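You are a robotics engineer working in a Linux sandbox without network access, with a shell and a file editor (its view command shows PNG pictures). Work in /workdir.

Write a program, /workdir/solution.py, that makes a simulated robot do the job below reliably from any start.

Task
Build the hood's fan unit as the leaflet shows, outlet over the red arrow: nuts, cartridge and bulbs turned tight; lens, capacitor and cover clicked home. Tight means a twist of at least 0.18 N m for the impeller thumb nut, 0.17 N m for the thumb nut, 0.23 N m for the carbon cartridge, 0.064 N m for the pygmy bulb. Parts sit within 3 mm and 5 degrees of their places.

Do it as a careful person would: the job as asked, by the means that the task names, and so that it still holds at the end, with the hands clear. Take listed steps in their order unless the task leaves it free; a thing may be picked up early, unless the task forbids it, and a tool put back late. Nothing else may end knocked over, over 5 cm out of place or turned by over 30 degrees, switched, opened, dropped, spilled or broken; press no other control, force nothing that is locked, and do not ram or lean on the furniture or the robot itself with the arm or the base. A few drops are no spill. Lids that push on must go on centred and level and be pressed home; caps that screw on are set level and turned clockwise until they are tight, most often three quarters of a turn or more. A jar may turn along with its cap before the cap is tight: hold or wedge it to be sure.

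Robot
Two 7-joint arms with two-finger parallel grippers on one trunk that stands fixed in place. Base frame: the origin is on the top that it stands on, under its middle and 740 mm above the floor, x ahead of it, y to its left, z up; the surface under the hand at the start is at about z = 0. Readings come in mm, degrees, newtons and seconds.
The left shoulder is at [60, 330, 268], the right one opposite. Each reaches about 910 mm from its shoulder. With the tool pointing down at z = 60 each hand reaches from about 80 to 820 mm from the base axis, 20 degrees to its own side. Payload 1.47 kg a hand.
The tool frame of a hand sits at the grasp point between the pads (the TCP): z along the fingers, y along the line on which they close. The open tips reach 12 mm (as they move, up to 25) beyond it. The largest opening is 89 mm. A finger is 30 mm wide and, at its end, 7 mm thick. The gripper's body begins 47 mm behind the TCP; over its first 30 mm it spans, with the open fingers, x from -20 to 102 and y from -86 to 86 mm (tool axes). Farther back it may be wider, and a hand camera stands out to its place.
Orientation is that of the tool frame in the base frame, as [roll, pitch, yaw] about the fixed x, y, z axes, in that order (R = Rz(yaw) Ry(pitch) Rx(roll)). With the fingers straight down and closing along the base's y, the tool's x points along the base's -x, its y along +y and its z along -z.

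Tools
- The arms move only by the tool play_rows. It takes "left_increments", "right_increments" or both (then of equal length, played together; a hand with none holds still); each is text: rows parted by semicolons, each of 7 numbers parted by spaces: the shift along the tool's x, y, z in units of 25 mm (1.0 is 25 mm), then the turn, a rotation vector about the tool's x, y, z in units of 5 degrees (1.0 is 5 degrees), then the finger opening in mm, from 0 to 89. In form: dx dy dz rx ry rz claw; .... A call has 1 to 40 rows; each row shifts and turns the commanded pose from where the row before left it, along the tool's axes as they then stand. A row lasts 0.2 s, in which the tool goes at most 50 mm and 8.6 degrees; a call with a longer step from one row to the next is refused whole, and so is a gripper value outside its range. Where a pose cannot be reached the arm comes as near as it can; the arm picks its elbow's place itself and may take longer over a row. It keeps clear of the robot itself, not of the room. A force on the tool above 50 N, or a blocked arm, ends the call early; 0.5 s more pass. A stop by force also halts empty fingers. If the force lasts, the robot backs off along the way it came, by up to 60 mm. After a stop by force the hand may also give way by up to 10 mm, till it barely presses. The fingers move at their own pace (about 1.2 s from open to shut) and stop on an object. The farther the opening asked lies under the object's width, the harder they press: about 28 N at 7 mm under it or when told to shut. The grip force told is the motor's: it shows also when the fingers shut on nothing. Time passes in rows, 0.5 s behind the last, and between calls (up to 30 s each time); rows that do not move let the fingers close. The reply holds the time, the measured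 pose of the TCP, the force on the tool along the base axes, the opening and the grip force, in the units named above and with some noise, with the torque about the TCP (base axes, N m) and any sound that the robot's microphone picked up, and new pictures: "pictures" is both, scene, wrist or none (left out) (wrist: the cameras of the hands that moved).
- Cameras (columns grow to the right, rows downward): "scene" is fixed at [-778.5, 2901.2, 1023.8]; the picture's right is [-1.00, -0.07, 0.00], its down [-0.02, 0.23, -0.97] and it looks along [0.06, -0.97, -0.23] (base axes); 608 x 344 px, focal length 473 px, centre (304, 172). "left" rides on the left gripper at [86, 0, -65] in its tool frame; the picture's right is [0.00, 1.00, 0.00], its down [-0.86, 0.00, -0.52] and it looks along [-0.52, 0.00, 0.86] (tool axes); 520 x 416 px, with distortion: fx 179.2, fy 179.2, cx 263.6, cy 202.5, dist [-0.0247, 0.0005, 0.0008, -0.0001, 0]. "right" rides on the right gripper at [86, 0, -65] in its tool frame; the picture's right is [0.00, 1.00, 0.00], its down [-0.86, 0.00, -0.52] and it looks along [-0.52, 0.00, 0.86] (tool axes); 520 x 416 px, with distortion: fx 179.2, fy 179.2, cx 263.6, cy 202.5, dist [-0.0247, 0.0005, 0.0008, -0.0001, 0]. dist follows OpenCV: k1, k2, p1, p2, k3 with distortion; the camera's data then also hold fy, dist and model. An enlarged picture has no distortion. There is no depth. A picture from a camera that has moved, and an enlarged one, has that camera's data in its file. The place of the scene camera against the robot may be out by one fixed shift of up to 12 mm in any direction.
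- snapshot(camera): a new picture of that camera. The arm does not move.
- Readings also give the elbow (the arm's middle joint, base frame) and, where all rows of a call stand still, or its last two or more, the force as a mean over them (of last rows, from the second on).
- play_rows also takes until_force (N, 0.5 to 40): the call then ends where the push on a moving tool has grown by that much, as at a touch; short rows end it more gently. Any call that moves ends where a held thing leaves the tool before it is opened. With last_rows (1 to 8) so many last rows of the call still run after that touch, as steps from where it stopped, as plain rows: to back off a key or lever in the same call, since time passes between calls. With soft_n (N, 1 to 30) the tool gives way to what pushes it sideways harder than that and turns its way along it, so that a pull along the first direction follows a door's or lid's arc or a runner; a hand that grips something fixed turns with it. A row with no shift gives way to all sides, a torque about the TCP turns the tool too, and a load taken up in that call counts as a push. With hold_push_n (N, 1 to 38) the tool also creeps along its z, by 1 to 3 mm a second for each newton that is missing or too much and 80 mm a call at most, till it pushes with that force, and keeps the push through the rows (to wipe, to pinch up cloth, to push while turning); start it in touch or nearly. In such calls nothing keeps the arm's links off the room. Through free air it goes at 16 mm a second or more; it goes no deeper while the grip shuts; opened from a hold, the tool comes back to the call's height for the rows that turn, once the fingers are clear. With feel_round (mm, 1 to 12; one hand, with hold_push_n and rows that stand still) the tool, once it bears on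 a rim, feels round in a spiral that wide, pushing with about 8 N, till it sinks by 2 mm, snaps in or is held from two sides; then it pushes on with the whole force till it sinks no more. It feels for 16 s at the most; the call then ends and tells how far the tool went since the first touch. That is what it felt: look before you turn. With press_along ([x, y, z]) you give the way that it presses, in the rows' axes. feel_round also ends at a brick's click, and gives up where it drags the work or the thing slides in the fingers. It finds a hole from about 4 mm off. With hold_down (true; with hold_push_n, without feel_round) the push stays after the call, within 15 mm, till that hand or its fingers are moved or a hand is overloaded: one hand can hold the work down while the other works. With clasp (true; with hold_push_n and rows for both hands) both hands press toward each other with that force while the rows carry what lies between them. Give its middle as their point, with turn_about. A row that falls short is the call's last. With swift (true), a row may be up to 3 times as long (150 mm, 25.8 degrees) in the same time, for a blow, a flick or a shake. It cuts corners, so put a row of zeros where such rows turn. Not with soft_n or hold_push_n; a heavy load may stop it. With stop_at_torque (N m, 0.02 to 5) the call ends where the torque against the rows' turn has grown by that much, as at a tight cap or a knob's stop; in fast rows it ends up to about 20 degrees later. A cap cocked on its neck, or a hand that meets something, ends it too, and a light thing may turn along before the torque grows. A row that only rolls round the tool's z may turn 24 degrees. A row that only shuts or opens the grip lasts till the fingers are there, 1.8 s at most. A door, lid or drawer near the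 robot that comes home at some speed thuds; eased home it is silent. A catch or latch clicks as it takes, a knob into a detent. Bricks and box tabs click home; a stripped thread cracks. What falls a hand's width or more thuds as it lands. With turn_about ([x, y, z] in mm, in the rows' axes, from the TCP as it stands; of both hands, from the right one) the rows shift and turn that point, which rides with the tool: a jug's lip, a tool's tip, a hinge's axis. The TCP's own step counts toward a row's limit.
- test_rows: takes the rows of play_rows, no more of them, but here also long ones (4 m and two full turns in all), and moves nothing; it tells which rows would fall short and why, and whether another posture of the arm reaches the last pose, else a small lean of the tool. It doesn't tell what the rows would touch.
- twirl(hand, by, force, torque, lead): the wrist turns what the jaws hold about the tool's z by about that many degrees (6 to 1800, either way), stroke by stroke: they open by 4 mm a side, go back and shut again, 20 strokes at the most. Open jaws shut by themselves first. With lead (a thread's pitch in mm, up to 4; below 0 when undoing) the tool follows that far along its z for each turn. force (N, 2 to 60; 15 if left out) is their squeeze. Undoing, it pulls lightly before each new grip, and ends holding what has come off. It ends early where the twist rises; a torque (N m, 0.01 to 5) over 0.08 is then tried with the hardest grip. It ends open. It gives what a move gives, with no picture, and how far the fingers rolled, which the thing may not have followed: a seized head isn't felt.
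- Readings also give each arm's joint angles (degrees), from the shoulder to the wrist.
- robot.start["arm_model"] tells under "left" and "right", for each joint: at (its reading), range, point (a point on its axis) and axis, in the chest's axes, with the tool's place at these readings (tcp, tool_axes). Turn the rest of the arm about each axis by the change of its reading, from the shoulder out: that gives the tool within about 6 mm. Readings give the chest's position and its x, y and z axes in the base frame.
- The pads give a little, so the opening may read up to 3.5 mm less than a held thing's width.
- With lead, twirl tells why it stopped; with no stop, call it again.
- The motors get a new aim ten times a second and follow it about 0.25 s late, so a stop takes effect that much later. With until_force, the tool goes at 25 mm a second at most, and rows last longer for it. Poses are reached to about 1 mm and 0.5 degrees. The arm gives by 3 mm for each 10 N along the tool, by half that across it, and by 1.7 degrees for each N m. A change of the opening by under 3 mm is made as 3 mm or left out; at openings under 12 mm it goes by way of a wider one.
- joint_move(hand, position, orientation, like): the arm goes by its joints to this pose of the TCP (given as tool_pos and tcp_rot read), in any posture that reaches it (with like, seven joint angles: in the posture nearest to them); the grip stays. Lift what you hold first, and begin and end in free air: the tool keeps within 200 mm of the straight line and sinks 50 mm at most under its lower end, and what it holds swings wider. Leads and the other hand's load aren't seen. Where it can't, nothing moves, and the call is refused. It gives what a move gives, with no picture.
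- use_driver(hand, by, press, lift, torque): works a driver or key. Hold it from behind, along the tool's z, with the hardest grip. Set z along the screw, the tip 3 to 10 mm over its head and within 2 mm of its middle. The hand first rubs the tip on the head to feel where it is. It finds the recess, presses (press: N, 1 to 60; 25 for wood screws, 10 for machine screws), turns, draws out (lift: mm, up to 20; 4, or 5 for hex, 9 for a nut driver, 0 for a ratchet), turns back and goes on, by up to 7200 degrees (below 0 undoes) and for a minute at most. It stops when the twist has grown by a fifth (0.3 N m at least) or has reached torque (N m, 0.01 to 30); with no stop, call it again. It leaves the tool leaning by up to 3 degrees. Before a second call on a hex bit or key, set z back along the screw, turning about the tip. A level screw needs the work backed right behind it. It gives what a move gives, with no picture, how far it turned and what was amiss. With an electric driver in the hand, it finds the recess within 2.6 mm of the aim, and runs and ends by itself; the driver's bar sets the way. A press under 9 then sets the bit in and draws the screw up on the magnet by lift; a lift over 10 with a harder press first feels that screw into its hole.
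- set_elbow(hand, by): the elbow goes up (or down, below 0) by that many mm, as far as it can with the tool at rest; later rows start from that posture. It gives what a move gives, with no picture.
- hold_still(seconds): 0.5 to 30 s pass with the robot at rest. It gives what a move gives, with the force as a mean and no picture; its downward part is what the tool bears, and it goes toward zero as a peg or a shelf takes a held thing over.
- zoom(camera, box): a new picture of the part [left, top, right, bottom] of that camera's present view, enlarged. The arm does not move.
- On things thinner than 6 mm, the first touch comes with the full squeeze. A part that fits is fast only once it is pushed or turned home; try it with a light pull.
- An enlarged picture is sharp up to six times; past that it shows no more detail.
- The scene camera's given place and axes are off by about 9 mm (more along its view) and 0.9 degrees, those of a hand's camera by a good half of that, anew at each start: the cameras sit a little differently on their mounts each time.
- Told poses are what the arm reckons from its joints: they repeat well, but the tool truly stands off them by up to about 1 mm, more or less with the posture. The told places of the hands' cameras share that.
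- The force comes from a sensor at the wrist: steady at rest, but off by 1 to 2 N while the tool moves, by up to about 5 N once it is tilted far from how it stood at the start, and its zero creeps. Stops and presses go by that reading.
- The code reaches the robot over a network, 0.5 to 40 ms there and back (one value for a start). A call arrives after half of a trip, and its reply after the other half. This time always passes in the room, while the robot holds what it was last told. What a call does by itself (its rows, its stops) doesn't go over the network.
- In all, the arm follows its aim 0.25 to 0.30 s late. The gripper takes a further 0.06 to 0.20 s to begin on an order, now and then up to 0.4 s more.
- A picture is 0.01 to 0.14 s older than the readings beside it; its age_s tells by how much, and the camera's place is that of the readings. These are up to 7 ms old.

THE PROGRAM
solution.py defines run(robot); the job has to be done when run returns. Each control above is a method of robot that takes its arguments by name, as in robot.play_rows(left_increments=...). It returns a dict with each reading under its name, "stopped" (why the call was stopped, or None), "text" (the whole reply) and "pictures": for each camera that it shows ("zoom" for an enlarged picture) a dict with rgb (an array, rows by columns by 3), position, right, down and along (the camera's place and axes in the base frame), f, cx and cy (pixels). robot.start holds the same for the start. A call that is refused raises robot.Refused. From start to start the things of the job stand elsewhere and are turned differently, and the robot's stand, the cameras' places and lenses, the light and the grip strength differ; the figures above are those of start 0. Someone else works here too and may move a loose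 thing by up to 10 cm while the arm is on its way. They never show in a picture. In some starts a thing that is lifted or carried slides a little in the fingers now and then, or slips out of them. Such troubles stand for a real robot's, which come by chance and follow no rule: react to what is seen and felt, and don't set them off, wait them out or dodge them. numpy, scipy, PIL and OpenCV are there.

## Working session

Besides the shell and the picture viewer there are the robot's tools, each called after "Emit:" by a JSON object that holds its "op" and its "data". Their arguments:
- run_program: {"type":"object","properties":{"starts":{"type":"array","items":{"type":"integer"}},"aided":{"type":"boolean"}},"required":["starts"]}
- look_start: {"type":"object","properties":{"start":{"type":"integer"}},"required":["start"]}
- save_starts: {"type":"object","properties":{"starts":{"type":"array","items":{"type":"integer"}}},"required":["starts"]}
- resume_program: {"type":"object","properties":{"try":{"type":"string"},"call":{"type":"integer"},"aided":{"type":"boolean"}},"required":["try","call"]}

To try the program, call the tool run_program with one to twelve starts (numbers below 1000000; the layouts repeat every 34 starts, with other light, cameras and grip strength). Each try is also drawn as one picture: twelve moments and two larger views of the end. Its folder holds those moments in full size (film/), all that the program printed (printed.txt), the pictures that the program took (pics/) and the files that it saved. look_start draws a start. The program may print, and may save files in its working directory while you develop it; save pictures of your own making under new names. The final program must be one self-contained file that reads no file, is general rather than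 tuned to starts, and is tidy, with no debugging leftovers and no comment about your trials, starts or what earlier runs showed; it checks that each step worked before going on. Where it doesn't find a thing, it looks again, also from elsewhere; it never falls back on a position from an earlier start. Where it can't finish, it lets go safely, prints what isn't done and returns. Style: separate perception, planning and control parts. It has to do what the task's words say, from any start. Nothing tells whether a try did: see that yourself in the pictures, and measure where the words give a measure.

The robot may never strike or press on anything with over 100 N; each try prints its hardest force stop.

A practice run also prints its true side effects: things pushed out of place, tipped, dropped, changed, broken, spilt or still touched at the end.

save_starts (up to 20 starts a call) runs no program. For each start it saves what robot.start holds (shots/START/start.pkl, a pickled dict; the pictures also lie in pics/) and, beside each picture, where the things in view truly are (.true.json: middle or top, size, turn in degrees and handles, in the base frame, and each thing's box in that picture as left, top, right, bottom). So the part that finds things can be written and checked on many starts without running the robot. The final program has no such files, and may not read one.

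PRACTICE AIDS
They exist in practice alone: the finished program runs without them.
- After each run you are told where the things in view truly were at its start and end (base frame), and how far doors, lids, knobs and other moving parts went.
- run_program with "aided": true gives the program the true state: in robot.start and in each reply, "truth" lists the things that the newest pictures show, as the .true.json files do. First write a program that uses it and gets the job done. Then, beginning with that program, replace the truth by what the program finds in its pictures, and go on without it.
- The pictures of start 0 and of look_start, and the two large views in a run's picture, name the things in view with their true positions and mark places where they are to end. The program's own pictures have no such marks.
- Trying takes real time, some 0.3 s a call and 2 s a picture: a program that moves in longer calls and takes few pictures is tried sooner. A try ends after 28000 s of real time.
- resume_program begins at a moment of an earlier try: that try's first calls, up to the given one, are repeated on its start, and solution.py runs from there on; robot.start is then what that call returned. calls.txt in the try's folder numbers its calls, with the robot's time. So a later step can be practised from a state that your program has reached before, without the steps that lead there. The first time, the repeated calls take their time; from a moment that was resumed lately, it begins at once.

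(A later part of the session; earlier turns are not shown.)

Emit:
{"op": "run_program", "data": {"starts": [361,362,364,365,366,368,369,370,371,373,375,377]}}

```text
start 361: the program ran to its end; ended at 1498 s after 949 calls; force stops 0; side effects: none; picture: runs/056_start361/film.png
truly, at the start (base frame, mm): fan plate middle [294.0, 340.0, 60.0], turned -90.0 degrees; rubber grommet middle [84.0, 634.0, 5.0], turned -169.0 degrees; rubber grommet middle [115.0, 208.0, 5.0], turned 89.0 degrees; rubber grommet middle [168.0, 563.0, 5.0], turned -115.0 degrees; fan motor middle [268.0, 585.0, 30.0], turned 10.0 degrees; impeller middle [284.0, 710.0, 18.0], turned 77.0 degrees; fan housing middle [496.0, 706.0, 45.0], turned 154.0 degrees; fan guard middle [242.0, 64.0, 11.0], turned -91.0 degrees; thumb nut middle [99.0, 140.0, 9.0], turned -113.0 degrees; carbon cartridge middle [416.0, 77.0, 20.0], turned -88.0 degrees; pygmy bulb middle [463.0, 543.0, 33.0], turned -88.0 degrees; pygmy bulb middle [476.0, 210.0, 13.0], turned 24.0 degrees; lamp lens middle [503.0, -94.0, 25.0], turned 9.0 degrees; capacitor middle [388.0, 529.0, 12.0], turned -114.0 degrees; terminal cover middle [483.0, 314.0, 11.0], turned -82.0 degrees; bulb holder middle [464.0, 515.0, 10.0], turned -88.0 degrees
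truly, at the end (base frame, mm): fan plate middle [294.0, 340.0, 60.0], turned -90.0 degrees; rubber grommet middle [304.0, 353.0, 17.0], turned 132.0 degrees; rubber grommet middle [304.0, 416.0, 17.0], turned 7.0 degrees; rubber grommet middle [358.0, 384.0, 17.0], turned -128.0 degrees; fan motor middle [318.0, 393.0, 51.0], turned 29.0 degrees; impeller middle [321.0, 385.0, 78.0], turned -68.0 degrees; fan housing middle [329.0, 384.0, 57.0], turned -90.0 degrees; fan guard middle [322.0, 384.0, 113.0], turned -90.0 degrees; thumb nut middle [322.0, 474.0, 115.0], turned -82.0 degrees; thumb nut middle [322.0, 296.0, 115.0], turned -134.0 degrees; carbon cartridge middle [322.0, 384.0, 126.0], turned -180.0 degrees; pygmy bulb middle [357.0, 228.0, 51.0], turned -153.0 degrees; pygmy bulb middle [287.0, 228.0, 51.0], turned 164.0 degrees; lamp lens middle [322.0, 228.0, 50.0], turned -90.0 degrees; capacitor middle [204.0, 310.0, 38.0], turned -73.0 degrees; terminal cover middle [204.0, 430.0, 23.0], turned 90.0 degrees
358 thumb nut 1: the thumb nut slipped out
405 thumb nut 1: the left arm found no way down
932 The fan unit is built.

start 362: the program ran to its end; ended at 1275 s after 817 calls; force stops 0; side effects: none; picture: runs/056_start362/film.png
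truly, at the start (base frame, mm): fan plate middle [344.0, 90.0, 60.0], turned -90.0 degrees; rubber grommet middle [309.0, 425.0, 5.0], turned 78.0 degrees; fan motor middle [323.0, 329.0, 30.0], turned -6.0 degrees; impeller middle [147.0, 517.0, 18.0], turned 129.0 degrees; fan housing middle [519.0, 469.0, 45.0], turned 72.0 degrees; fan guard middle [231.0, -261.0, 11.0], turned -173.0 degrees; impeller thumb nut middle [234.0, 330.0, 14.0], turned -10.0 degrees; thumb nut middle [571.0, -177.0, 9.0], turned -97.0 degrees; carbon cartridge middle [472.0, -171.0, 20.0], turned -81.0 degrees; pygmy bulb middle [417.0, 314.0, 13.0], turned -177.0 degrees; pygmy bulb middle [527.0, 138.0, 33.0], turned -93.0 degrees; lamp lens middle [607.0, -317.0, 25.0], turned 90.0 degrees; capacitor middle [485.0, -304.0, 12.0], turned 6.0 degrees; terminal cover middle [532.0, 65.0, 11.0], turned -85.0 degrees; leaflet middle [673.0, 70.0, 133.0], turned -90.0 degrees; bulb holder middle [528.0, 166.0, 10.0], turned -93.0 degrees
truly, at the end (base frame, mm): fan plate middle [343.0, 90.0, 60.0], turned -90.0 degrees; rubber grommet middle [408.0, 136.0, 17.0], turned -160.0 degrees; fan motor middle [367.0, 143.0, 51.0], turned 29.0 degrees; impeller middle [371.0, 135.0, 78.0], turned -96.0 degrees; fan housing middle [378.0, 135.0, 57.0], turned -90.0 degrees; fan guard middle [372.0, 135.0, 113.0], turned -89.0 degrees; impeller thumb nut middle [371.0, 135.0, 82.0], turned -144.0 degrees; thumb nut middle [372.0, 46.0, 115.0], turned 114.0 degrees; carbon cartridge middle [372.0, 135.0, 126.0], turned -180.0 degrees; pygmy bulb middle [407.0, -22.0, 51.0], turned 72.0 degrees; pygmy bulb middle [337.0, -22.0, 51.0], turned 60.0 degrees; lamp lens middle [372.0, -22.0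, 50.0], turned -90.0 degrees; capacitor middle [253.0, 60.0, 38.0], turned 137.0 degrees; terminal cover middle [253.0, 180.0, 23.0], turned 91.0 degrees
126 grommet 2: the grommet isn't where it was
812 The fan unit is built.

start 364: the program ran to its end; ended at 1387 s after 930 calls; force stops 0; side effects: none; picture: runs/056_start364/film.png
truly, at the start (base frame, mm): fan plate middle [292.0, -204.0, 60.0], turned -84.0 degrees; rubber grommet middle [305.0, 171.0, 5.0], turned -51.0 degrees; fan motor middle [321.0, 29.0, 30.0], turned -99.0 degrees; impeller middle [142.0, 133.0, 18.0], turned -77.0 degrees; fan housing middle [468.0, 87.0, 45.0], turned -94.0 degrees; fan guard middle [260.0, -486.0, 11.0], turned -9.0 degrees; impeller thumb nut middle [225.0, 265.0, 14.0], turned -28.0 degrees; thumb nut middle [229.0, -694.0, 9.0], turned -122.0 degrees; thumb nut middle [197.0, -620.0, 9.0], turned -161.0 degrees; carbon cartridge middle [478.0, -459.0, 20.0], turned -97.0 degrees; pygmy bulb middle [507.0, -53.0, 13.0], turned 12.0 degrees; pygmy bulb middle [521.0, -148.0, 33.0], turned -90.0 degrees; lamp lens middle [498.0, -635.0, 25.0], turned 3.0 degrees; capacitor middle [500.0, -340.0, 12.0], turned -172.0 degrees; terminal cover middle [515.0, -265.0, 11.0], turned 131.0 degrees; bulb holder middle [521.0, -120.0, 10.0], turned -90.0 degrees
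truly, at the end (base frame, mm): fan plate middle [292.0, -204.0, 60.0], turned -84.0 degrees; rubber grommet middle [300.0, -190.0, 17.0], turned -150.0 degrees; fan motor middle [310.0, -149.0, 51.0], turned 35.0 degrees; fan housing middle [322.0, -156.0, 57.0], turned -84.0 degrees; fan guard middle [316.0, -157.0, 113.0], turned -84.0 degrees; impeller thumb nut middle [315.0, -156.0, 82.0], turned 86.0 degrees; thumb nut middle [325.0, -245.0, 115.0], turned -15.0 degrees; thumb nut middle [306.0, -68.0, 115.0], turned 155.0 degrees; carbon cartridge middle [316.0, -157.0, 126.0], turned -174.0 degrees; pygmy bulb middle [367.0, -309.0, 51.0], turned -140.0 degrees; pygmy bulb middle [298.0, -316.0, 51.0], turned 156.0 degrees; lamp lens middle [332.0, -313.0, 50.0], turned 96.0 degrees; capacitor middle [206.0, -244.0, 38.0], turned 125.0 degrees; terminal cover middle [193.0, -124.0, 23.0], turned 96.0 degrees
107 grommet 1: the left arm did not get through: stopped in row 16 (left hand): the held thing left the tool; the commanded pose is no
697 bulb 2: the bulb isn't where it was
923 The fan unit is built.

start 365: the program ran to its end; ended at 1394 s after 897 calls; force stops 0; side effects: none; picture: runs/056_start365/film.png
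truly, at the start (base frame, mm): fan plate middle [331.0, -15.0, 60.0], turned -88.0 degrees; rubber grommet middle [113.0, -5.0, 5.0], turned 97.0 degrees; rubber grommet middle [344.0, 507.0, 5.0], turned -166.0 degrees; rubber grommet middle [171.0, 312.0, 5.0], turned -18.0 degrees; fan motor middle [277.0, 228.0, 30.0], turned 8.0 degrees; impeller middle [299.0, 364.0, 18.0], turned -90.0 degrees; fan housing middle [573.0, 388.0, 45.0], turned 125.0 degrees; fan guard middle [239.0, -347.0, 11.0], turned -1.0 degrees; impeller thumb nut middle [117.0, 139.0, 14.0], turned 140.0 degrees; thumb nut middle [232.0, -513.0, 9.0], turned -166.0 degrees; thumb nut middle [362.0, -483.0, 9.0], turned 139.0 degrees; carbon cartridge middle [473.0, -251.0, 20.0], turned -86.0 degrees; pygmy bulb middle [446.0, 181.0, 13.0], turned 17.0 degrees; pygmy bulb middle [564.0, 172.0, 13.0], turned -179.0 degrees; lamp lens middle [574.0, -392.0, 25.0], turned 120.0 degrees; capacitor middle [516.0, -117.0, 12.0], turned -80.0 degrees
truly, at the end (base frame, mm): fan plate middle [331.0, -15.0, 60.0], turned -88.0 degrees; rubber grommet middle [395.0, 32.0, 17.0], turned -66.0 degrees; rubber grommet middle [341.0, -2.0, 17.0], turned -99.0 degrees; rubber grommet middle [339.0, 62.0, 17.0], turned -25.0 degrees; fan motor middle [353.0, 38.0, 51.0], turned 31.0 degrees; impeller middle [358.0, 30.0, 78.0], turned -29.0 degrees; fan housing middle [364.0, 30.0, 57.0], turned -88.0 degrees; fan guard middle [357.0, 30.0, 113.0], turned 92.0 degrees; impeller thumb nut middle [358.0, 30.0, 82.0], turned 97.0 degrees; thumb nut middle [361.0, -59.0, 115.0], turned 55.0 degrees; thumb nut middle [355.0, 119.0, 115.0], turned 14.0 degrees; carbon cartridge middle [357.0, 30.0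, 126.0], turned 2.0 degrees; pygmy bulb middle [328.0, -128.0, 51.0], turned 161.0 degrees; pygmy bulb middle [398.0, -125.0, 51.0], turned 141.0 degrees; lamp lens middle [363.0, -126.0, 50.0], turned -89.0 degrees; capacitor middle [242.0, -48.0, 38.0], turned 137.0 degrees
184 motor: the motor isn't where it was
896 The fan unit is built.

start 366: the program ran to its end; ended at 1208 s after 810 calls; force stops 0; side effects: none; picture: runs/056_start366/film.png
truly, at the start (base frame, mm): fan plate middle [326.0, 397.0, 60.0], turned -87.0 degrees; rubber grommet middle [150.0, 421.0, 5.0], turned -22.0 degrees; rubber grommet middle [340.0, 733.0, 5.0], turned 21.0 degrees; rubber grommet middle [355.0, 665.0, 5.0], turned 177.0 degrees; fan motor middle [64.0, 654.0, 30.0], turned -24.0 degrees; impeller middle [236.0, 823.0, 18.0], turned -77.0 degrees; fan housing middle [484.0, 704.0, 45.0], turned -91.0 degrees; fan guard middle [304.0, 115.0, 11.0], turned -88.0 degrees; impeller thumb nut middle [225.0, 713.0, 14.0], turned -85.0 degrees; thumb nut middle [236.0, -48.0, 9.0], turned 20.0 degrees; thumb nut middle [411.0, -19.0, 9.0], turned -110.0 degrees; carbon cartridge middle [472.0, 149.0, 20.0], turned -82.0 degrees; pygmy bulb middle [513.0, 395.0, 13.0], turned 79.0 degrees; pygmy bulb middle [329.0, 594.0, 13.0], turned 103.0 degrees; lamp lens middle [61.0, 125.0, 25.0], turned -85.0 degrees; capacitor middle [506.0, 12.0, 12.0], turned 97.0 degrees
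truly, at the end (base frame, mm): fan plate middle [326.0, 397.0, 60.0], turned -87.0 degrees; rubber grommet middle [332.0, 475.0, 17.0], turned -96.0 degrees; rubber grommet middle [335.0, 411.0, 17.0], turned 148.0 degrees; rubber grommet middle [388.0, 446.0, 17.0], turned 75.0 degrees; fan motor middle [360.0, 444.0, 51.0], turned -88.0 degrees; impeller middle [351.0, 444.0, 78.0], turned 130.0 degrees; fan housing middle [357.0, 444.0, 57.0], turned -87.0 degrees; fan guard middle [351.0, 444.0, 113.0], turned -86.0 degrees; impeller thumb nut middle [351.0, 444.0, 82.0], turned -69.0 degrees; thumb nut middle [356.0, 355.0, 115.0], turned 22.0 degrees; thumb nut middle [346.0, 533.0, 115.0], turned -141.0 degrees; carbon cartridge middle [351.0, 444.0, 126.0], turned -176.0 degrees; pygmy bulb middle [325.0, 285.0, 51.0], turned 138.0 degrees; pygmy bulb middle [395.0, 289.0, 51.0], turned 129.0 degrees; lamp lens middle [360.0, 287.0, 50.0], turned -87.0 degrees; capacitor middle [238.0, 362.0, 38.0], turned -72.0 degrees
805 The fan unit is built.

start 368: the program ran to its end; ended at 1252 s after 827 calls; force stops 0; side effects: none; picture: runs/056_start368/film.png
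truly, at the start (base frame, mm): fan plate middle [324.0, -119.0, 60.0], turned -92.0 degrees; rubber grommet middle [400.0, 84.0, 5.0], turned -104.0 degrees; rubber grommet middle [397.0, 217.0, 5.0], turned 135.0 degrees; rubber grommet middle [398.0, 267.0, 5.0], turned -64.0 degrees; fan motor middle [112.0, 126.0, 30.0], turned -168.0 degrees; impeller middle [279.0, 255.0, 18.0], turned -90.0 degrees; fan housing middle [573.0, 271.0, 45.0], turned -162.0 degrees; fan guard middle [231.0, -410.0, 11.0], turned -95.0 degrees; impeller thumb nut middle [285.0, 150.0, 14.0], turned 146.0 degrees; thumb nut middle [240.0, -613.0, 9.0], turned 136.0 degrees; thumb nut middle [545.0, -528.0, 9.0], turned 101.0 degrees; carbon cartridge middle [489.0, -354.0, 20.0], turned -90.0 degrees; pygmy bulb middle [542.0, 99.0, 13.0], turned -91.0 degrees; pygmy bulb middle [346.0, 115.0, 13.0], turned -113.0 degrees; lamp lens middle [642.0, -438.0, 25.0], turned 75.0 degrees; capacitor middle [507.0, -234.0, 12.0], turned -4.0 degrees
truly, at the end (base frame, mm): fan plate middle [324.0, -119.0, 60.0], turned -92.0 degrees; rubber grommet middle [389.0, -75.0, 17.0], turned -1.0 degrees; rubber grommet middle [336.0, -43.0, 17.0], turned 100.0 degrees; rubber grommet middle [335.0, -106.0, 17.0], turned 148.0 degrees; fan motor middle [348.0, -82.0, 51.0], turned 147.0 degrees; impeller middle [353.0, -75.0, 78.0], turned 82.0 degrees; fan housing middle [360.0, -76.0, 57.0], turned -92.0 degrees; fan guard middle [353.0, -75.0, 113.0], turned 89.0 degrees; impeller thumb nut middle [353.0, -75.0, 82.0], turned 180.0 degrees; thumb nut middle [350.0, -164.0, 115.0], turned -97.0 degrees; thumb nut middle [356.0, 14.0, 115.0], turned 38.0 degrees; carbon cartridge middle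 [353.0, -75.0, 126.0], turned -2.0 degrees; pygmy bulb middle [383.0, -233.0, 51.0], turned 28.0 degrees; pygmy bulb middle [313.0, -231.0, 51.0], turned 133.0 degrees; lamp lens middle [348.0, -232.0, 50.0], turned -91.0 degrees; capacitor middle [233.0, -146.0, 38.0], turned 132.0 degrees
824 The fan unit is built.

start 369: the program ran to its end; ended at 10 s after 3 calls; force stops 0; side effects: none; picture: runs/056_start369/film.png
truly, at the start (base frame, mm): fan plate middle [254.0, -219.0, 60.0], turned -93.0 degrees; rubber grommet middle [459.0, 240.0, 5.0], turned -54.0 degrees; rubber grommet middle [230.0, 111.0, 5.0], turned -90.0 degrees; rubber grommet middle [241.0, 8.0, 5.0], turned 22.0 degrees; fan motor middle [325.0, -1.0, 30.0], turned -96.0 degrees; impeller middle [253.0, 235.0, 18.0], turned 35.0 degrees; fan housing middle [474.0, 75.0, 45.0], turned -90.0 degrees; fan guard middle [206.0, -495.0, 11.0], turned -3.0 degrees; impeller thumb nut middle [596.0, 38.0, 14.0], turned 34.0 degrees; thumb nut middle [500.0, -463.0, 9.0], turned 22.0 degrees; thumb nut middle [302.0, -635.0, 9.0], turned -64.0 degrees; carbon cartridge middle [582.0, -593.0, 20.0], turned -122.0 degrees; pygmy bulb middle [459.0, -72.0, 13.0], turned -32.0 degrees; pygmy bulb middle [449.0, -256.0, 13.0], turned 88.0 degrees; lamp lens middle [107.0, -656.0, 25.0], turned -92.0 degrees; capacitor middle [512.0, -362.0, 12.0], turned -55.0 degrees
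truly, at the end (base frame, mm): fan plate middle [254.0, -219.0, 60.0], turned -93.0 degrees; rubber grommet middle [459.0, 240.0, 5.0], turned -54.0 degrees; rubber grommet middle [230.0, 111.0, 5.0], turned -90.0 degrees; rubber grommet middle [241.0, 8.0, 5.0], turned 22.0 degrees; fan motor middle [325.0, -1.0, 30.0], turned -96.0 degrees; impeller middle [253.0, 235.0, 18.0], turned 35.0 degrees; fan housing middle [474.0, 75.0, 45.0], turned -90.0 degrees; fan guard middle [206.0, -495.0, 11.0], turned -3.0 degrees; impeller thumb nut middle [596.0, 38.0, 14.0], turned 34.0 degrees; thumb nut middle [500.0, -463.0, 9.0], turned 22.0 degrees; carbon cartridge middle [582.0, -593.0, 20.0], turned -122.0 degrees; pygmy bulb middle [459.0, -72.0, 13.0], turned -32.0 degrees; pygmy bulb middle [449.0, -256.0, 13.0], turned 88.0 degrees; lamp lens middle [107.0, -656.0, 25.0], turned -92.0 degrees; capacitor middle [512.0, -362.0, 12.0], turned -55.0 degrees; terminal cover middle [513.0, -253.0, 11.0], turned 167.0 degrees
1 Giving up: the left arm was stopped: stopped (left hand): the arm was blocked (arm near the robot's body); the commanded pose is n
3 Not done: grommet 1, grommet 2, grommet 3, motor, impeller, impeller nut, housing, guard, thumb nut 1, thumb nut 2, cartridge, bul

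start 370: the program ran to its end; ended at 1174 s after 774 calls; force stops 0; side effects: none; picture: runs/056_start370/film.png
truly, at the start (base frame, mm): fan plate middle [345.0, 181.0, 60.0], turned -90.0 degrees; rubber grommet middle [325.0, 426.0, 5.0], turned -133.0 degrees; rubber grommet middle [143.0, 298.0, 5.0], turned 17.0 degrees; rubber grommet middle [102.0, 213.0, 5.0], turned 121.0 degrees; fan motor middle [198.0, 418.0, 30.0], turned 12.0 degrees; impeller middle [239.0, 581.0, 18.0], turned -41.0 degrees; fan housing middle [453.0, 463.0, 45.0], turned -82.0 degrees; fan guard middle [304.0, -87.0, 11.0], turned -90.0 degrees; impeller thumb nut middle [420.0, 665.0, 14.0], turned 27.0 degrees; thumb nut middle [419.0, -317.0, 9.0], turned -80.0 degrees; thumb nut middle [83.0, -117.0, 9.0], turned 94.0 degrees; carbon cartridge middle [469.0, -73.0, 20.0], turned -92.0 degrees; pygmy bulb middle [528.0, 255.0, 33.0], turned -102.0 degrees; pygmy bulb middle [516.0, 200.0, 33.0], turned -102.0 degrees; lamp lens middle [433.0, -236.0, 38.0], turned -90.0 degrees; capacitor middle [587.0, -185.0, 12.0], turned -132.0 degrees
truly, at the end (base frame, mm): fan plate middle [344.0, 181.0, 60.0], turned -91.0 degrees; rubber grommet middle [409.0, 226.0, 17.0], turned -2.0 degrees; rubber grommet middle [354.0, 194.0, 17.0], turned 37.0 degrees; rubber grommet middle [355.0, 258.0, 17.0], turned 45.0 degrees; fan motor middle [382.0, 226.0, 51.0], turned -92.0 degrees; impeller middle [373.0, 227.0, 78.0], turned -129.0 degrees; fan housing middle [380.0, 225.0, 57.0], turned -90.0 degrees; fan guard middle [373.0, 227.0, 113.0], turned 89.0 degrees; impeller thumb nut middle [373.0, 226.0, 82.0], turned -30.0 degrees; thumb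 nut middle [372.0, 137.0, 115.0], turned 171.0 degrees; thumb nut middle [374.0, 315.0, 115.0], turned -93.0 degrees; carbon cartridge middle [373.0, 227.0, 126.0], turned -180.0 degrees; pygmy bulb middle [406.0, 69.0, 51.0], turned 104.0 degrees; pygmy bulb middle [336.0, 69.0, 51.0], turned -120.0 degrees; lamp lens middle [371.0, 69.0, 50.0], turned -91.0 degrees; capacitor middle [254.0, 152.0, 38.0], turned 177.0 degrees
772 The fan unit is built.

start 371: the program ran to its end; ended at 1565 s after 975 calls; force stops 0; side effects: none; picture: runs/056_start371/film.png
truly, at the start (base frame, mm): fan plate middle [322.0, 288.0, 60.0], turned -88.0 degrees; rubber grommet middle [488.0, 469.0, 5.0], turned -101.0 degrees; rubber grommet middle [167.0, 480.0, 5.0], turned 151.0 degrees; rubber grommet middle [293.0, 555.0, 5.0], turned 85.0 degrees; fan motor middle [70.0, 444.0, 30.0], turned -107.0 degrees; impeller middle [287.0, 652.0, 18.0], turned -97.0 degrees; fan housing middle [525.0, 656.0, 45.0], turned 106.0 degrees; fan guard middle [187.0, 11.0, 11.0], turned 166.0 degrees; impeller thumb nut middle [245.0, 486.0, 14.0], turned 52.0 degrees; thumb nut middle [349.0, 48.0, 9.0], turned 131.0 degrees; thumb nut middle [403.0, -133.0, 9.0], turned -132.0 degrees; carbon cartridge middle [484.0, 45.0, 20.0], turned -90.0 degrees; pygmy bulb middle [322.0, 482.0, 13.0], turned -12.0 degrees; pygmy bulb middle [484.0, 298.0, 13.0], turned 91.0 degrees; lamp lens middle [570.0, -177.0, 25.0], turned -89.0 degrees; capacitor middle [525.0, 151.0, 12.0], turned 90.0 degrees
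truly, at the end (base frame, mm): fan plate middle [322.0, 288.0, 60.0], turned -88.0 degrees; rubber grommet middle [331.0, 301.0, 17.0], turned 137.0 degrees; rubber grommet middle [329.0, 364.0, 17.0], turned -109.0 degrees; fan motor middle [344.0, 326.0, 51.0], turned 150.0 degrees; impeller middle [348.0, 334.0, 78.0], turned -161.0 degrees; fan housing middle [355.0, 333.0, 57.0], turned -88.0 degrees; fan guard middle [348.0, 333.0, 113.0], turned 91.0 degrees; impeller thumb nut middle [348.0, 333.0, 82.0], turned -61.0 degrees; thumb nut middle [346.0, 422.0, 115.0], turned 173.0 degrees; thumb nut middle [351.0, 244.0, 115.0], turned -99.0 degrees; carbon cartridge middle [348.0, 333.0, 126.0], turned -179.0 degrees; pygmy bulb middle [388.0, 178.0, 51.0], turned 74.0 degrees; pygmy bulb middle [318.0, 175.0, 51.0], turned 136.0 degrees; lamp lens middle [353.0, 177.0, 50.0], turned 92.0 degrees; capacitor middle [233.0, 255.0, 38.0], turned -106.0 degrees; terminal cover middle [229.0, 375.0, 23.0], turned 91.0 degrees
359 guard: the guard slipped out
601 cartridge: the left arm did not get through: stopped in row 4 (left hand): the held thing left the tool; the commanded pose is now
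966 The fan unit is built.

start 373: the program ran to its end; ended at 1443 s after 923 calls; force stops 0; side effects: none; picture: runs/056_start373/film.png
truly, at the start (base frame, mm): fan plate middle [337.0, 108.0, 60.0], turned -91.0 degrees; rubber grommet middle [138.0, 96.0, 5.0], turned -91.0 degrees; rubber grommet middle [181.0, 65.0, 5.0], turned -126.0 degrees; rubber grommet middle [309.0, 433.0, 5.0], turned 151.0 degrees; fan motor middle [337.0, 335.0, 30.0], turned -91.0 degrees; impeller middle [168.0, 494.0, 18.0], turned -87.0 degrees; fan housing middle [474.0, 375.0, 45.0], turned -90.0 degrees; fan guard middle [280.0, -167.0, 11.0], turned -91.0 degrees; impeller thumb nut middle [211.0, 368.0, 14.0], turned 53.0 degrees; thumb nut middle [317.0, -385.0, 9.0], turned -26.0 degrees; thumb nut middle [152.0, -236.0, 9.0], turned 58.0 degrees; carbon cartridge middle [484.0, -155.0, 20.0], turned -90.0 degrees; pygmy bulb middle [507.0, 247.0, 13.0], turned 180.0 degrees; pygmy bulb middle [506.0, 150.0, 33.0], turned -93.0 degrees; lamp lens middle [487.0, -317.0, 25.0], turned 12.0 degrees; capacitor middle [526.0, -32.0, 12.0], turned 162.0 degrees
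truly, at the end (base frame, mm): fan plate middle [337.0, 109.0, 60.0], turned -91.0 degrees; rubber grommet middle [348.0, 185.0, 17.0], turned 9.0 degrees; rubber grommet middle [402.0, 152.0, 17.0], turned -81.0 degrees; rubber grommet middle [347.0, 122.0, 17.0], turned -125.0 degrees; fan motor middle [374.0, 153.0, 51.0], turned -92.0 degrees; impeller middle [365.0, 153.0, 78.0], turned -157.0 degrees; fan housing middle [372.0, 152.0, 57.0], turned -91.0 degrees; fan guard middle [365.0, 152.0, 113.0], turned 90.0 degrees; impeller thumb nut middle [365.0, 153.0, 82.0], turned 98.0 degrees; thumb nut middle [364.0, 64.0, 115.0], turned -98.0 degrees; thumb nut middle [366.0, 242.0, 115.0], turned -43.0 degrees; carbon cartridge middle [365.0, 152.0, 126.0], turned 0.0 degrees; pygmy bulb middle [399.0, -4.0, 51.0], turned 129.0 degrees; pygmy bulb middle [329.0, -3.0, 51.0], turned -59.0 degrees; lamp lens middle [364.0, -4.0, 50.0], turned 89.0 degrees; capacitor middle [247.0, 80.0, 38.0], turned -94.0 degrees
160 grommet 3: the left arm did not get through: stopped in row 4 (left hand): the force on the tool changed by as much as was asked; 
164 grommet 3: the left arm did not get through: stopped in row 9 (left hand): the held thing left the tool; the commanded pose is now
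922 The fan unit is built.

start 375: the program ran to its end; ended at 1323 s after 862 calls; force stops 0; side effects: none; picture: runs/056_start375/film.png
truly, at the start (base frame, mm): fan plate middle [337.0, -220.0, 60.0], turned -91.0 degrees; rubber grommet middle [285.0, 229.0, 5.0], turned 49.0 degrees; rubber grommet middle [191.0, -14.0, 5.0], turned 149.0 degrees; rubber grommet middle [274.0, 281.0, 5.0], turned -23.0 degrees; fan motor middle [328.0, -7.0, 30.0], turned -89.0 degrees; impeller middle [287.0, 136.0, 18.0], turned -83.0 degrees; fan housing middle [474.0, 75.0, 45.0], turned -90.0 degrees; fan guard middle [302.0, -493.0, 11.0], turned -91.0 degrees; impeller thumb nut middle [98.0, 10.0, 14.0], turned -136.0 degrees; thumb nut middle [300.0, -684.0, 9.0], turned -148.0 degrees; carbon cartridge middle [474.0, -468.0, 20.0], turned -163.0 degrees; pygmy bulb middle [525.0, -196.0, 13.0], turned 13.0 degrees; pygmy bulb middle [606.0, 30.0, 13.0], turned 12.0 degrees; lamp lens middle [657.0, -587.0, 25.0], turned -142.0 degrees; capacitor middle [516.0, -349.0, 12.0], turned 64.0 degrees; terminal cover middle [527.0, -274.0, 11.0], turned -105.0 degrees
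truly, at the end (base frame, mm): fan plate middle [337.0, -220.0, 60.0], turned -91.0 degrees; rubber grommet middle [348.0, -144.0, 17.0], turned -132.0 degrees; rubber grommet middle [403.0, -176.0, 17.0], turned 100.0 degrees; rubber grommet middle [347.0, -207.0, 17.0], turned 98.0 degrees; fan motor middle [361.0, -183.0, 51.0], turned 148.0 degrees; impeller middle [366.0, -175.0, 78.0], turned -143.0 degrees; fan housing middle [373.0, -175.0, 57.0], turned -91.0 degrees; fan guard middle [365.0, -176.0, 113.0], turned 89.0 degrees; thumb nut middle [365.0, -265.0, 115.0], turned -176.0 degrees; carbon cartridge middle [365.0, -176.0, 126.0], turned -1.0 degrees; pygmy bulb middle [328.0, -332.0, 51.0], turned 128.0 degrees; pygmy bulb middle [398.0, -333.0, 51.0], turned 134.0 degrees; lamp lens middle [363.0, -332.0, 50.0], turned 89.0 degrees; capacitor middle [247.0, -249.0, 38.0], turned 132.0 degrees; terminal cover middle [249.0, -129.0, 23.0], turned 89.0 degrees
437 thumb nut 2: the thumb nut isn't where it was
857 The fan unit is built.

start 377: the program ran to its end; ended at 1303 s after 834 calls; force stops 2, the hardest at 55 N; side effects: none; picture: runs/056_start377/film.png
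truly, at the start (base frame, mm): fan plate middle [344.0, 290.0, 60.0], turned -90.0 degrees; rubber grommet middle [360.0, 802.0, 5.0], turned -62.0 degrees; rubber grommet middle [296.0, 499.0, 5.0], turned -144.0 degrees; rubber grommet middle [287.0, 768.0, 5.0], turned -133.0 degrees; fan motor middle [39.0, 461.0, 30.0], turned 103.0 degrees; impeller middle [115.0, 688.0, 18.0], turned -175.0 degrees; fan housing middle [542.0, 702.0, 45.0], turned -6.0 degrees; fan guard middle [252.0, -22.0, 11.0], turned -155.0 degrees; impeller thumb nut middle [370.0, 483.0, 14.0], turned 132.0 degrees; thumb nut middle [181.0, -199.0, 9.0], turned -79.0 degrees; thumb nut middle [412.0, -94.0, 9.0], turned -117.0 degrees; carbon cartridge middle [461.0, 58.0, 20.0], turned -87.0 degrees; pygmy bulb middle [309.0, 596.0, 13.0], turned 115.0 degrees; pygmy bulb middle [519.0, 412.0, 33.0], turned -82.0 degrees; lamp lens middle [591.0, -84.0, 25.0], turned 85.0 degrees; capacitor middle [503.0, 180.0, 12.0], turned 15.0 degrees
truly, at the end (base frame, mm): fan plate middle [342.0, 290.0, 60.0], turned -89.0 degrees; rubber grommet middle [352.0, 304.0, 17.0], turned -11.0 degrees; rubber grommet middle [406.0, 336.0, 17.0], turned 166.0 degrees; rubber grommet middle [351.0, 367.0, 17.0], turned 39.0 degrees; impeller middle [370.0, 336.0, 78.0], turned -165.0 degrees; fan housing middle [377.0, 335.0, 57.0], turned -89.0 degrees; fan guard middle [371.0, 335.0, 113.0], turned -90.0 degrees; impeller thumb nut middle [370.0, 335.0, 82.0], turned -34.0 degrees; thumb nut middle [371.0, 246.0, 115.0], turned -132.0 degrees; thumb nut middle [369.0, 424.0, 115.0], turned 161.0 degrees; carbon cartridge middle [371.0, 335.0, 126.0], turned 0.0 degrees; pygmy bulb middle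 [406.0, 179.0, 51.0], turned 135.0 degrees; pygmy bulb middle [336.0, 178.0, 51.0], turned -14.0 degrees; lamp lens middle [371.0, 178.0, 50.0], turned -90.0 degrees; capacitor middle [253.0, 259.0, 38.0], turned -83.0 degrees; terminal cover middle [251.0, 379.0, 23.0], turned 91.0 degrees
421 thumb nut 2: the fingers missed the thumb nut
831 The fan unit is built.
```

```bash
cd /workdir; cat runs/056_start369/log.txt | head -40; cat runs/056_start369/calls.txt | head; ls runs/056_start369
```

```text
[0 0] swing 1
[1 4] STOPPED stopped (left hand): the arm was blocked (arm near the robot's body); the commanded pose is now the measured one
[1 4] !!!! Giving up: the left arm was stopped: stopped (left hand): the arm was blocked (arm near the robot's body); the commanded pose is now the measured one
[1 4] swing 1
[2 6] swing 1
[3 10] !!!! Not done: grommet 1, grommet 2, grommet 3, motor, impeller, impeller nut, housing, guard, thumb nut 1, thumb nut 2, cartridge, bulb 1, bulb 2, cover, capacitor, lens
[3 10] END real 5 cpu 0 mem 97
1 3.7 s joint_move
2 6.4 s joint_move
3 10.2 s joint_move
calls.txt
film
film.png
log.txt
pics
printed.txt
solution.py
```

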